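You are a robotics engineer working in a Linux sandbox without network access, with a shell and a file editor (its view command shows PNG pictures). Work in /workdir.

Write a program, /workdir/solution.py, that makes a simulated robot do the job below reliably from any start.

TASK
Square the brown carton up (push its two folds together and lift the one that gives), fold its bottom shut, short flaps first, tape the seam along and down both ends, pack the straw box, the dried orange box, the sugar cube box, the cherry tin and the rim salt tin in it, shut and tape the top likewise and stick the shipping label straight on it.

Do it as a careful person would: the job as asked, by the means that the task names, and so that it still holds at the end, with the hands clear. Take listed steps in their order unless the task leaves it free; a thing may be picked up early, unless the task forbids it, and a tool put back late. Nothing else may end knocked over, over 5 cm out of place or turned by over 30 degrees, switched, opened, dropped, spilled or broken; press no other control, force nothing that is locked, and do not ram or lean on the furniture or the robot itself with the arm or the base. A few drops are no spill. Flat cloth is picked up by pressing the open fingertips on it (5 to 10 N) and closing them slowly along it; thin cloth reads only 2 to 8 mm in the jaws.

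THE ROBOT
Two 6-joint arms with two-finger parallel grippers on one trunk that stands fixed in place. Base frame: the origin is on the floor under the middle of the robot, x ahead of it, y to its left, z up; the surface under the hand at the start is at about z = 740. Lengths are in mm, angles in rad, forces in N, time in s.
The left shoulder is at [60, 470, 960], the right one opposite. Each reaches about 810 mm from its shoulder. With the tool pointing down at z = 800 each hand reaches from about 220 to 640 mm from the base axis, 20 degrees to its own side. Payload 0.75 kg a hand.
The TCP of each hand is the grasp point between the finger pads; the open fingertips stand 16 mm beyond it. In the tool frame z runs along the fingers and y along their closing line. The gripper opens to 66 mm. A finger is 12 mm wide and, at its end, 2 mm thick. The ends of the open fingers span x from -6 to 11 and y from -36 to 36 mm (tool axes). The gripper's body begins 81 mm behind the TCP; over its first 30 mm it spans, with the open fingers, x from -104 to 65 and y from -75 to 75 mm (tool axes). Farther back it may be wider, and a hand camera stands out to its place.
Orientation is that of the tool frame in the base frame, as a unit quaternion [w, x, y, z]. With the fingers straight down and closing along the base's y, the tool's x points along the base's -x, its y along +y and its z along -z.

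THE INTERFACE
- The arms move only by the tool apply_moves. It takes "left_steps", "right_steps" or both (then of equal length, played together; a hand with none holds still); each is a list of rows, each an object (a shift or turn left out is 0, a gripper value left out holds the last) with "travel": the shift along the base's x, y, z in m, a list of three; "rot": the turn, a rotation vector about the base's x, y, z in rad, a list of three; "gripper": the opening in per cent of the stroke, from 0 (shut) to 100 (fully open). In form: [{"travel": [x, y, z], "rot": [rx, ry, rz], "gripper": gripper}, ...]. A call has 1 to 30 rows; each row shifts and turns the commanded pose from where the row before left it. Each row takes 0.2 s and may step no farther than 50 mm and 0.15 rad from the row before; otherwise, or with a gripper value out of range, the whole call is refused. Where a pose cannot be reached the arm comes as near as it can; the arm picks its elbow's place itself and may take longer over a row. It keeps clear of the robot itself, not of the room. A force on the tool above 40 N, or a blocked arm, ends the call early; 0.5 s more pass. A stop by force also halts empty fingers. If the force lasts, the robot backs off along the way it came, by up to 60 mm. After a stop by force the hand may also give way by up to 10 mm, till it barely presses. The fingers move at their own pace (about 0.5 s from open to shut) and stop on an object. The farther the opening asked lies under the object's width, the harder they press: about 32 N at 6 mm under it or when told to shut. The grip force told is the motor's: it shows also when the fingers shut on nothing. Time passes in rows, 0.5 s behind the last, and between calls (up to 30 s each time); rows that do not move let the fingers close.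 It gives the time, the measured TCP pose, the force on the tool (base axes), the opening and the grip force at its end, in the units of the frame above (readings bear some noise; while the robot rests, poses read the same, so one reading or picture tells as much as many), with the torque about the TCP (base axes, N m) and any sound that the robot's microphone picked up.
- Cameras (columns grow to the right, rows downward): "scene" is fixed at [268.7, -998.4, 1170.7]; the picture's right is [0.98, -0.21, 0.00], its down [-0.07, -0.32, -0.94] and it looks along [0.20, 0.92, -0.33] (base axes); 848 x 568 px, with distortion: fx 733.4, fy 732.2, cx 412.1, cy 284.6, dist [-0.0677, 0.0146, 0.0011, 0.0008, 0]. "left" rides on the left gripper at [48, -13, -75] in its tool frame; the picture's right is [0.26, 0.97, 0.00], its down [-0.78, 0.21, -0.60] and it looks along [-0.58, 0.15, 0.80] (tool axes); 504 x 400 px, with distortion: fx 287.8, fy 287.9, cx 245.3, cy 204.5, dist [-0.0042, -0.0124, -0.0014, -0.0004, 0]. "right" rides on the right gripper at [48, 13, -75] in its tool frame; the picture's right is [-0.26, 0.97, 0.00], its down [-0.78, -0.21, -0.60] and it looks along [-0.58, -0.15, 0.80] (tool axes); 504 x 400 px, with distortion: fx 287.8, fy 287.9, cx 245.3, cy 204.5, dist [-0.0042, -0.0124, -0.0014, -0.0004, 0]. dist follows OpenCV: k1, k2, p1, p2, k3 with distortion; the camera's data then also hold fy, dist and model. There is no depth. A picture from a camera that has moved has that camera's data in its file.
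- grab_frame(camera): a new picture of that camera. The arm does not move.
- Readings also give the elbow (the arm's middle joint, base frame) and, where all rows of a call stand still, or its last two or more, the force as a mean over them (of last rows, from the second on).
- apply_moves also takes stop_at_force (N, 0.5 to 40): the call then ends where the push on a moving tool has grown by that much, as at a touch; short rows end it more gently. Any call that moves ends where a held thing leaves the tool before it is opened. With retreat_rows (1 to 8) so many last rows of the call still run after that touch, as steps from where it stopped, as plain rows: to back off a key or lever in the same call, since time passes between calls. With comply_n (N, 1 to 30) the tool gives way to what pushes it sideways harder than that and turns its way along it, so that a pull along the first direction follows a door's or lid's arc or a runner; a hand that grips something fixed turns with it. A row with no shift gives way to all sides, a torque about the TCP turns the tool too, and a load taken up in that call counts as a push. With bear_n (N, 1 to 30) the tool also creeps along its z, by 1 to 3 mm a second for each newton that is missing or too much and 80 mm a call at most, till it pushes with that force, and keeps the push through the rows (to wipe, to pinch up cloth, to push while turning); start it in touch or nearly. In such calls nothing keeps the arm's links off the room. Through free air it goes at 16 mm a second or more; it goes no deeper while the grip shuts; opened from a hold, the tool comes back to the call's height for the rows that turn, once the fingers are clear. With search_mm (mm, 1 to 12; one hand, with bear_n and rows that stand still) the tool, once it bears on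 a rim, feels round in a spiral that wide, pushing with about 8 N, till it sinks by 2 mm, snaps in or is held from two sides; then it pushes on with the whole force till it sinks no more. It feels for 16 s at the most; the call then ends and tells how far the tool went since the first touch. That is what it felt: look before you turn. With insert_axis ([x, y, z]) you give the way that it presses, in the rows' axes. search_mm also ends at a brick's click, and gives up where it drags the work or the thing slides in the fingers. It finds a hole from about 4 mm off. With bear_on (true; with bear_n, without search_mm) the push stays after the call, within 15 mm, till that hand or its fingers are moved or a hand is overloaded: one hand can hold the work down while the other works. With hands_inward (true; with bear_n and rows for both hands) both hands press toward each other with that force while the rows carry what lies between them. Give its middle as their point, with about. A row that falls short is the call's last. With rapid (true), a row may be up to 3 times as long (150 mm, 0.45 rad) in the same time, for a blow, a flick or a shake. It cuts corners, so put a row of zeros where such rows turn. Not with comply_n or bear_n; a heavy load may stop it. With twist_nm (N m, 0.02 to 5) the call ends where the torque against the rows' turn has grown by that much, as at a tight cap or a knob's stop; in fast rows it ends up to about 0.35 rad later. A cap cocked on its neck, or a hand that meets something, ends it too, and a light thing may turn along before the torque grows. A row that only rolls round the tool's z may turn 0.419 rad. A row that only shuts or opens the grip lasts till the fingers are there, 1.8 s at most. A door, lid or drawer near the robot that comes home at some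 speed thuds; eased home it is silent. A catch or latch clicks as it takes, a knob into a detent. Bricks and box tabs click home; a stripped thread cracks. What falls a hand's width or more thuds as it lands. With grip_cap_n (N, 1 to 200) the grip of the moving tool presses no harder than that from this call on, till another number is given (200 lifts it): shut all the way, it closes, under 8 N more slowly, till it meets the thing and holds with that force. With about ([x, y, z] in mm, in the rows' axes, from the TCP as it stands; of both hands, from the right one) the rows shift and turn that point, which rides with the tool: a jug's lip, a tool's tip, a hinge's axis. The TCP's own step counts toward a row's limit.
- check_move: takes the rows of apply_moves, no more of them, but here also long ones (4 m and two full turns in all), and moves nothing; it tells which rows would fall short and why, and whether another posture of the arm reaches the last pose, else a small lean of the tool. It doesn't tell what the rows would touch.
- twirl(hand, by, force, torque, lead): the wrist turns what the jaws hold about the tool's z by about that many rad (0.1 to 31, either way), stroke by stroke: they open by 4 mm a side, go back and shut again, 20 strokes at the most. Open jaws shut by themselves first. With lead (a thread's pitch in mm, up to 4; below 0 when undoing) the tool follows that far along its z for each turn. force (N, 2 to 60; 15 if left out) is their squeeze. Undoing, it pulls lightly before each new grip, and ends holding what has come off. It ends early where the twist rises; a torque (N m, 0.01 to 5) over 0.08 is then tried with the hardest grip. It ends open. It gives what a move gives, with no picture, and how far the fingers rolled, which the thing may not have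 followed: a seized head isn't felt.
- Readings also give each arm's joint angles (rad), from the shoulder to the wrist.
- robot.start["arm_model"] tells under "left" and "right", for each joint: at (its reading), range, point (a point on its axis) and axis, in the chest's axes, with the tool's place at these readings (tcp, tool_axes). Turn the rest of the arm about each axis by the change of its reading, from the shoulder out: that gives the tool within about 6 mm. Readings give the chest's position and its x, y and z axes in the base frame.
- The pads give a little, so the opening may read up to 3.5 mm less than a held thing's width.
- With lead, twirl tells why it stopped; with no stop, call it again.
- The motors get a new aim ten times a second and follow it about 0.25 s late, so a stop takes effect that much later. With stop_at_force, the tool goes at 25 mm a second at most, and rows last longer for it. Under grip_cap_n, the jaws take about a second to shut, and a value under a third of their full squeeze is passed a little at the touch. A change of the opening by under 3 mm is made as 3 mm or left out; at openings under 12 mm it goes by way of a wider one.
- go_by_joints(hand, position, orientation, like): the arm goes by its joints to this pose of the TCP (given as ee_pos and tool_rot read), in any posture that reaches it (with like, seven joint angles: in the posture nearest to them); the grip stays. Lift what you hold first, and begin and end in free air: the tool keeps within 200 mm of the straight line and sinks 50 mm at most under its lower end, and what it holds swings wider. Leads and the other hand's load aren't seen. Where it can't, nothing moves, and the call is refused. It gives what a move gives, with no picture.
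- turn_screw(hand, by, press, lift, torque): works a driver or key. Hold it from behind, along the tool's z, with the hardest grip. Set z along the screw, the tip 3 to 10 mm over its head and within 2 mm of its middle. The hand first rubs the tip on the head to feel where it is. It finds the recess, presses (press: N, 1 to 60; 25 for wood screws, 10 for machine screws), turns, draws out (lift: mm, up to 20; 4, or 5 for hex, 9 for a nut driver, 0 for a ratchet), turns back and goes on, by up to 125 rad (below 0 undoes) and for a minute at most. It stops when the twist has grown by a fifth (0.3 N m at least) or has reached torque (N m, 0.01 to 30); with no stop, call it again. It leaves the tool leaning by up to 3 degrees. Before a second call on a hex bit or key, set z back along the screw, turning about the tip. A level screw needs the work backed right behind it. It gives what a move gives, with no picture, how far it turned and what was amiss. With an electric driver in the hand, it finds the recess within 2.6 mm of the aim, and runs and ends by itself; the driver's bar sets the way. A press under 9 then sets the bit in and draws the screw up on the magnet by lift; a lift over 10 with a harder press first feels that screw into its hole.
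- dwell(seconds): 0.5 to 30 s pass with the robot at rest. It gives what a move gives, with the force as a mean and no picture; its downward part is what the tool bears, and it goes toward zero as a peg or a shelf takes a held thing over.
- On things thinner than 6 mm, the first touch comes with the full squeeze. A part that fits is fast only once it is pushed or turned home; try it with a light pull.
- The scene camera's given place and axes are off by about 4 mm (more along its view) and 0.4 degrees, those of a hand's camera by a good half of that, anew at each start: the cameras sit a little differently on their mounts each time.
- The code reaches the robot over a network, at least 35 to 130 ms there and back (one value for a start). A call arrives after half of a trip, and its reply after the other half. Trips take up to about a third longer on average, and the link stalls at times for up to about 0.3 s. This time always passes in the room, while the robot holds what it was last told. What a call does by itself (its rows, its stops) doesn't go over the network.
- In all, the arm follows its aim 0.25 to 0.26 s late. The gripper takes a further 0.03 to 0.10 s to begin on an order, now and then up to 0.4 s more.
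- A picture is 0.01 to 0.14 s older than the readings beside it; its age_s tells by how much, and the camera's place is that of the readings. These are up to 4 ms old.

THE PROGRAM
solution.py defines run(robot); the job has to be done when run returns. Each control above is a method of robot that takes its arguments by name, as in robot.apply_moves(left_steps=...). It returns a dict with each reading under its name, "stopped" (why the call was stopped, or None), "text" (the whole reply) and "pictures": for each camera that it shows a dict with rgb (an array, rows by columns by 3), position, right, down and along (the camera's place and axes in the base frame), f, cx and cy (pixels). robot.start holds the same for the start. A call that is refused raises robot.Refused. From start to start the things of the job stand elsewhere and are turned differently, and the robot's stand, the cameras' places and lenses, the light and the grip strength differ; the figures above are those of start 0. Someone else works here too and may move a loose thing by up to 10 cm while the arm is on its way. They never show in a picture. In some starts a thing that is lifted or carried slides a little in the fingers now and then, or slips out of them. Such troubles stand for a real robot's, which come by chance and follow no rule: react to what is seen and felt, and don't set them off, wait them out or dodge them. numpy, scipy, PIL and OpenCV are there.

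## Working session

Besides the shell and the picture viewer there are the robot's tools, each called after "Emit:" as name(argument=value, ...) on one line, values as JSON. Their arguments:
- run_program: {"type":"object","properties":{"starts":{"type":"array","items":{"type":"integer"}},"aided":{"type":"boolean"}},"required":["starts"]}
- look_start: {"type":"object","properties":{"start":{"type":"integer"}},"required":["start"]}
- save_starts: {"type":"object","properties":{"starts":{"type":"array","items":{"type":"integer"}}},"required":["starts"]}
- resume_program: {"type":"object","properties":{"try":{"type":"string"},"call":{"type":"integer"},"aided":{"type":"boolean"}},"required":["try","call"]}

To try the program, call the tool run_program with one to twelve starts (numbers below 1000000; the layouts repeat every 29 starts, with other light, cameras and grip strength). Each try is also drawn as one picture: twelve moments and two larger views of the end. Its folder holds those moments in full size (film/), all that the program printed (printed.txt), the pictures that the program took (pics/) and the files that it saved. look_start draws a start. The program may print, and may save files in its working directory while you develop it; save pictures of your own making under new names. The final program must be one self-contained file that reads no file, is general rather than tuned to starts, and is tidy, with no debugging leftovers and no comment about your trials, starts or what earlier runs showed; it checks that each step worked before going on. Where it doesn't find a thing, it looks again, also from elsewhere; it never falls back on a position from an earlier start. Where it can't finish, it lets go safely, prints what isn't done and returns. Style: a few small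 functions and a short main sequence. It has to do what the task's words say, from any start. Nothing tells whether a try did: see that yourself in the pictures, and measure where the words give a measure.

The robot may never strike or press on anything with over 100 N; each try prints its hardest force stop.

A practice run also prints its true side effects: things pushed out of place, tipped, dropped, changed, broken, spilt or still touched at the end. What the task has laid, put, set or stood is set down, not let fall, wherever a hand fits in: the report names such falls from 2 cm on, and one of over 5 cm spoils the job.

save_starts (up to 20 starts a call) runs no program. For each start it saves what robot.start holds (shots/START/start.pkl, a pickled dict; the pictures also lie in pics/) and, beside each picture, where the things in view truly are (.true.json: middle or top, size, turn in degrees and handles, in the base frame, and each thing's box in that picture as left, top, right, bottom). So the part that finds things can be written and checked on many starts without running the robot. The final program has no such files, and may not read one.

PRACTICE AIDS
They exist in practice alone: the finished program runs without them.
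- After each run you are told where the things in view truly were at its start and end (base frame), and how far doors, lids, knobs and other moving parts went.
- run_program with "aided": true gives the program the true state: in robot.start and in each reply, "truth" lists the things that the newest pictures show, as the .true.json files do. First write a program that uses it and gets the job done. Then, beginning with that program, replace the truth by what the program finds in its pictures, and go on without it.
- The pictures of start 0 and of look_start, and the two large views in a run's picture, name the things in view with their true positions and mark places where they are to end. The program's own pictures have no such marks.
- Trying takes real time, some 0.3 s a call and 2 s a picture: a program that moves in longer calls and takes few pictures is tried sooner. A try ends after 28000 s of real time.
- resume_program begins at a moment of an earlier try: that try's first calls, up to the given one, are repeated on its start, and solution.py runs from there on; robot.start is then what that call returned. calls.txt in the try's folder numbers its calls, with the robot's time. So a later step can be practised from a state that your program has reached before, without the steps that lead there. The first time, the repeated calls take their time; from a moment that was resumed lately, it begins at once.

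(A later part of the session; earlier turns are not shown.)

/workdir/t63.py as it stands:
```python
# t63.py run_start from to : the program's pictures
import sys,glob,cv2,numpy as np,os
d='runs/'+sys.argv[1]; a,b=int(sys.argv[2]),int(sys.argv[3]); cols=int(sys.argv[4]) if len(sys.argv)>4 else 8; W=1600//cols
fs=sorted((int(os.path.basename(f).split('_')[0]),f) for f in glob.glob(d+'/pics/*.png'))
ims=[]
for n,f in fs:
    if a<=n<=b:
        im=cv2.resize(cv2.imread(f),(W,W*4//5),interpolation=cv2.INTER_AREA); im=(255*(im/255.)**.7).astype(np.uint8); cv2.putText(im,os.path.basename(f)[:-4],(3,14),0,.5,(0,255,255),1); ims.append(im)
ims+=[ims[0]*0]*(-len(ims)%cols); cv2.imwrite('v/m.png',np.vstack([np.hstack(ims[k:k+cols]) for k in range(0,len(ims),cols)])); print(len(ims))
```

View /workdir/v/ends.png

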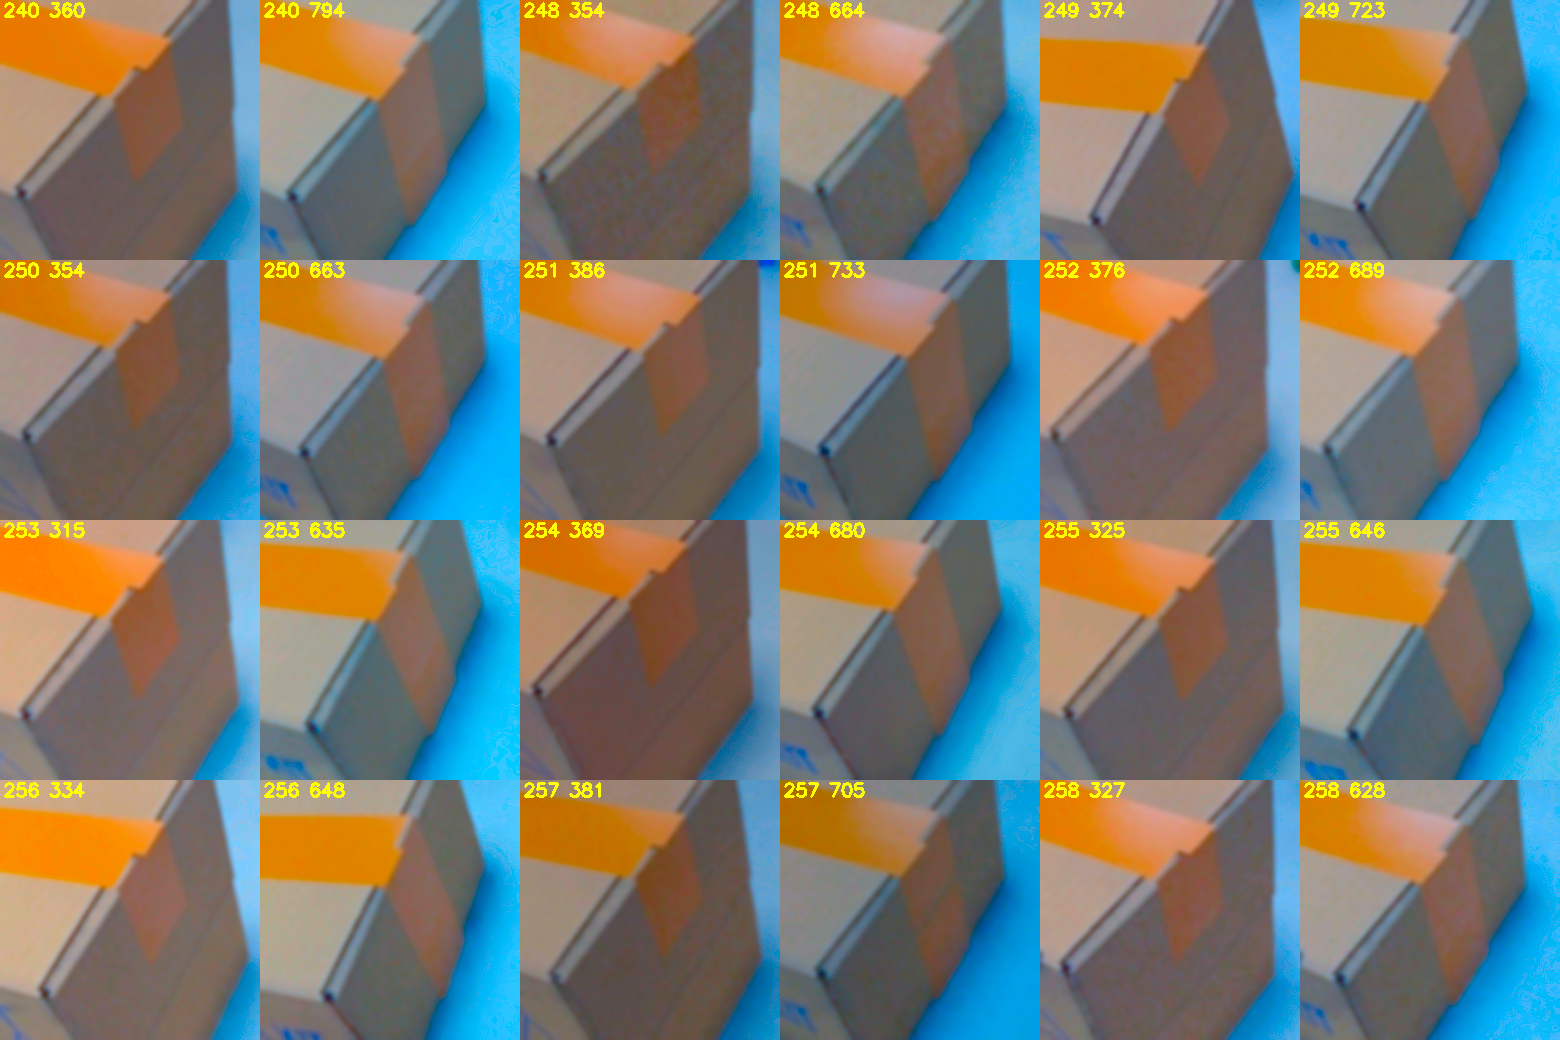

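View /workdir/v/labels.png

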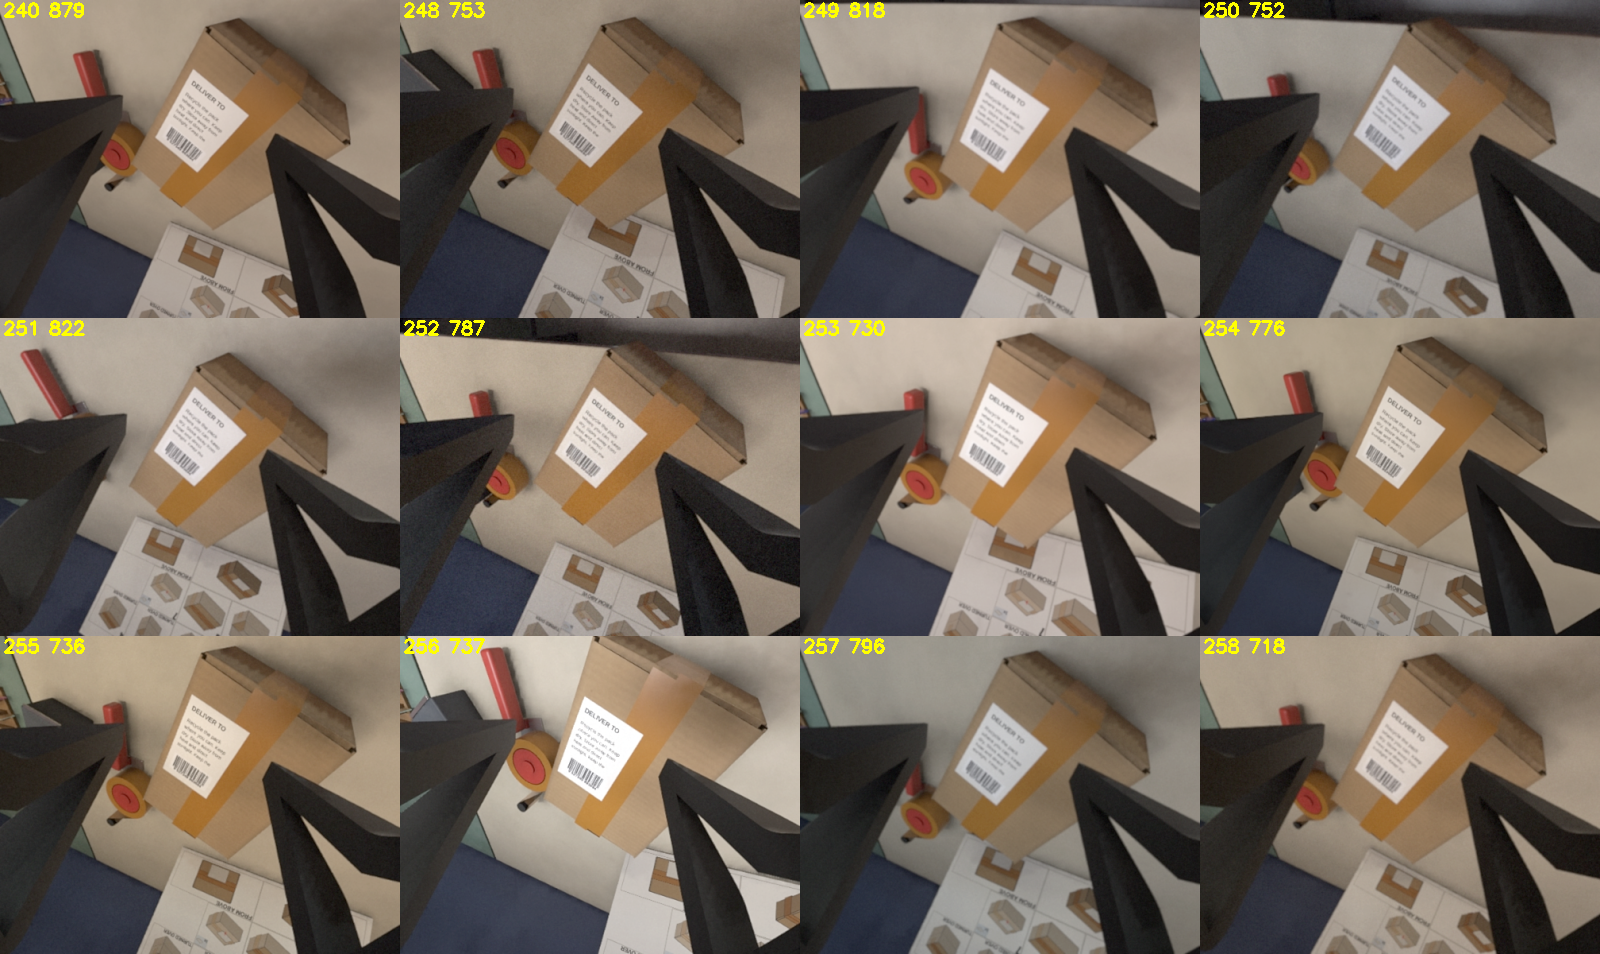

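View /workdir/v/in.png

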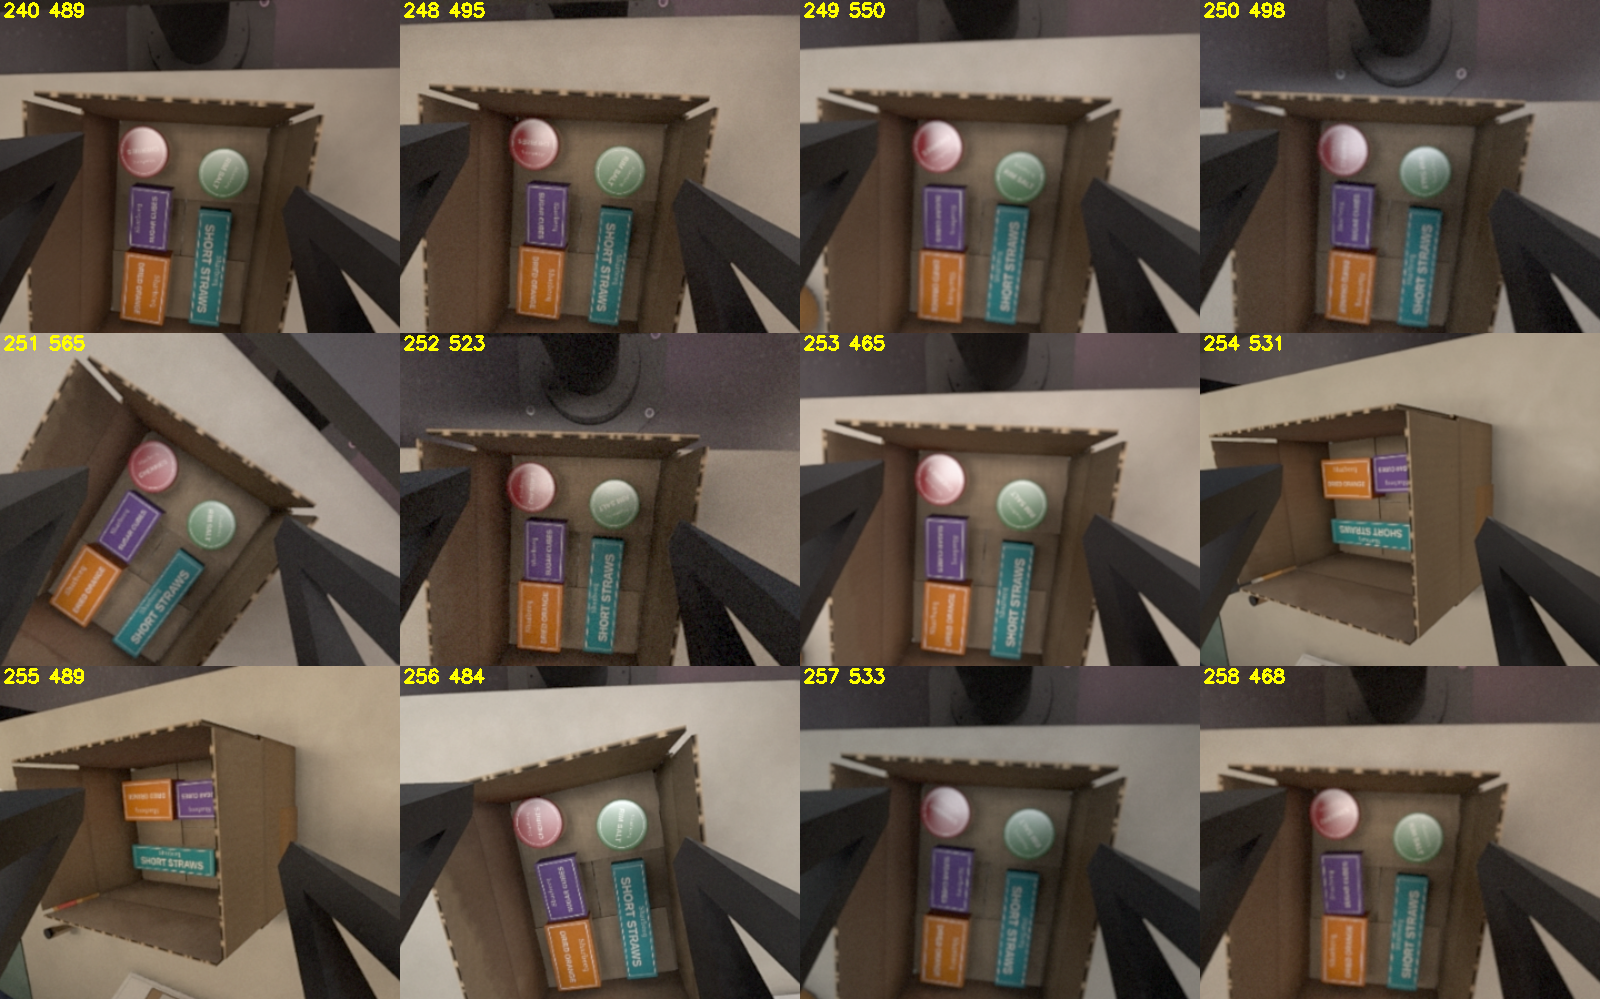

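View /workdir/v/m.png

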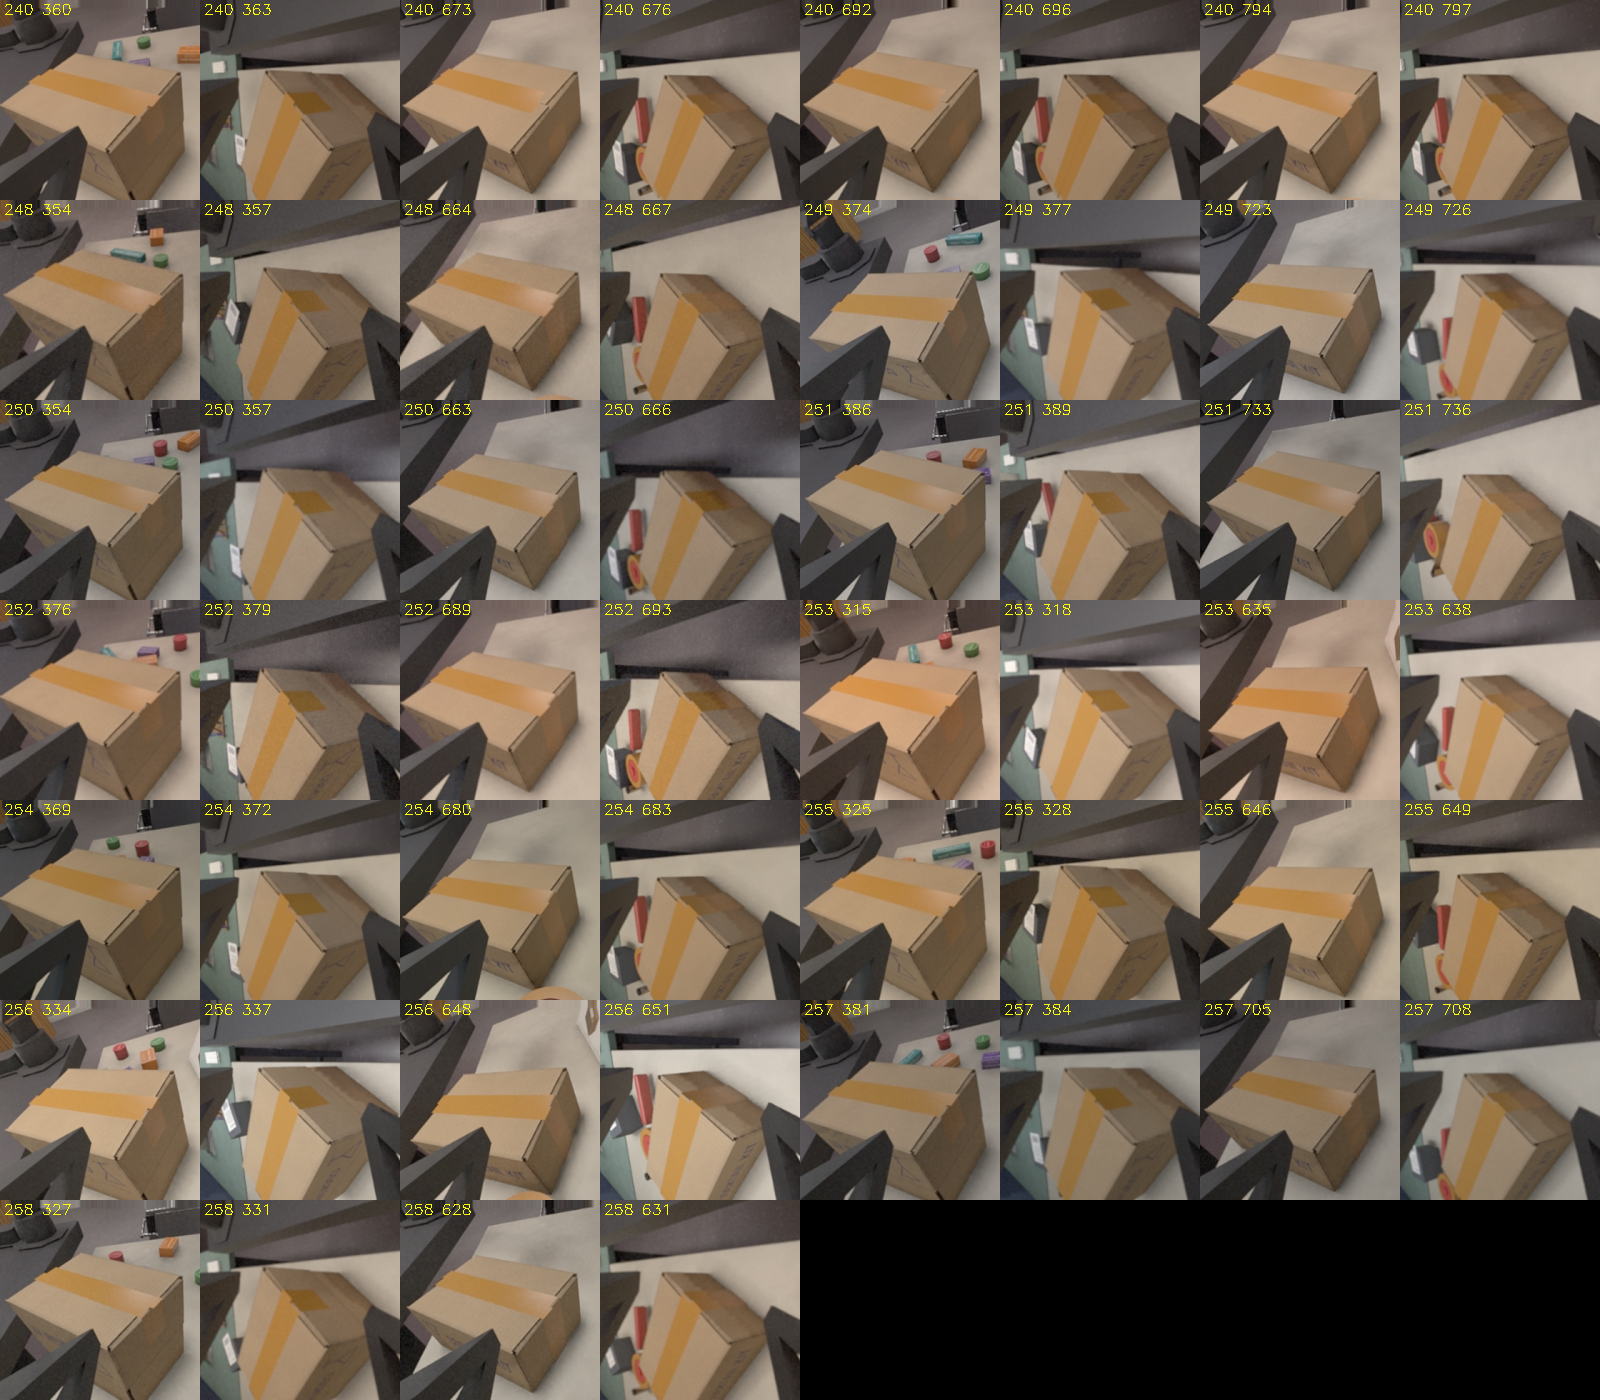

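```bash
cd /workdir && python3 t63.py 120_start254 505 532 6 && cp v/m.png v/a.png && python3 t63.py 120_start255 463 490 6 && python3 -c "
import cv2,numpy as np
a,b=cv2.imread('v/a.png'),cv2.imread('v/m.png'); cv2.imwrite('v/m.png',np.vstack([a,b]))"
cmp solution.py final_120.py && cmp solution.py runs/120_start258/solution.py && echo "solution.py is the tested file"; wc -l solution.py; grep -n "open(\|truth\|pickle\|imwrite\|rig\.mark\|rig\.mem\|\.dbg\|rig\.item\|rig\.tp\|rig\.show" solution.py; grep -n "print(" solution.py; grep -n "^import\|^from" solution.py; tail -26 solution.py
```

```text
6
6
solution.py is the tested file
2151 solution.py
1121:def break_open(rig, fold, attempt):
1185:        break_open(rig, fold, attempt)
31:            print(f"Trying again, as {trouble}.")
1826:        print(f"Trying again, as the {item.name} seems to have been moved.")
2147:        print("The carton is packed, taped and labelled.")
2149:        print(f"Stopped, as {trouble}. Not done: {'; '.join(name for name, _ in to_do)}.")
7:from contextlib import suppress
8:from itertools import product
9:from operator import itemgetter, methodcaller
11:import cv2
12:import numpy as np
13:from scipy.ndimage import map_coordinates
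14:from scipy.optimize import least_squares
15:from scipy.spatial.transform import Rotation
    askew = gap(label_at(rig, spot, 0 * Z, 0), spot)[1]
    if askew > 0.14:
        raise Failed("the shipping label lies askew")


JOB = [("clearing the carton's way", make_room),
       ("squaring the carton up", erect),
       ("shutting and taping the bottom", close_end),
       ("turning the carton upright", turn_upright),
       ("packing the five things", fill),
       ("shutting and taping the top", close_end),
       ("sticking the label on", stick_label)]


def run(robot):
    rig, to_do = Rig(robot), list(JOB)
    try:
        bench = Bench(rig)
        while to_do:
            to_do[0][1](rig, bench)
            to_do.pop(0)
        print("The carton is packed, taped and labelled.")
    except Failed as trouble:
        print(f"Stopped, as {trouble}. Not done: {'; '.join(name for name, _ in to_do)}.")
    with suppress(Failed):
        withdraw(rig, *rig.arms)
```

View /workdir/v/m.png

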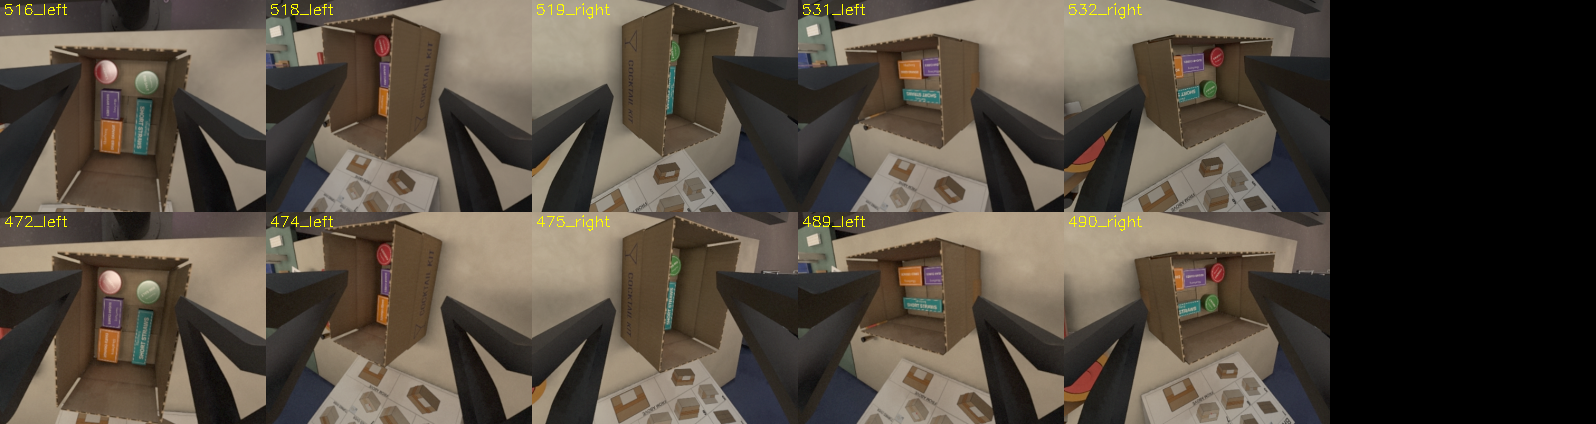

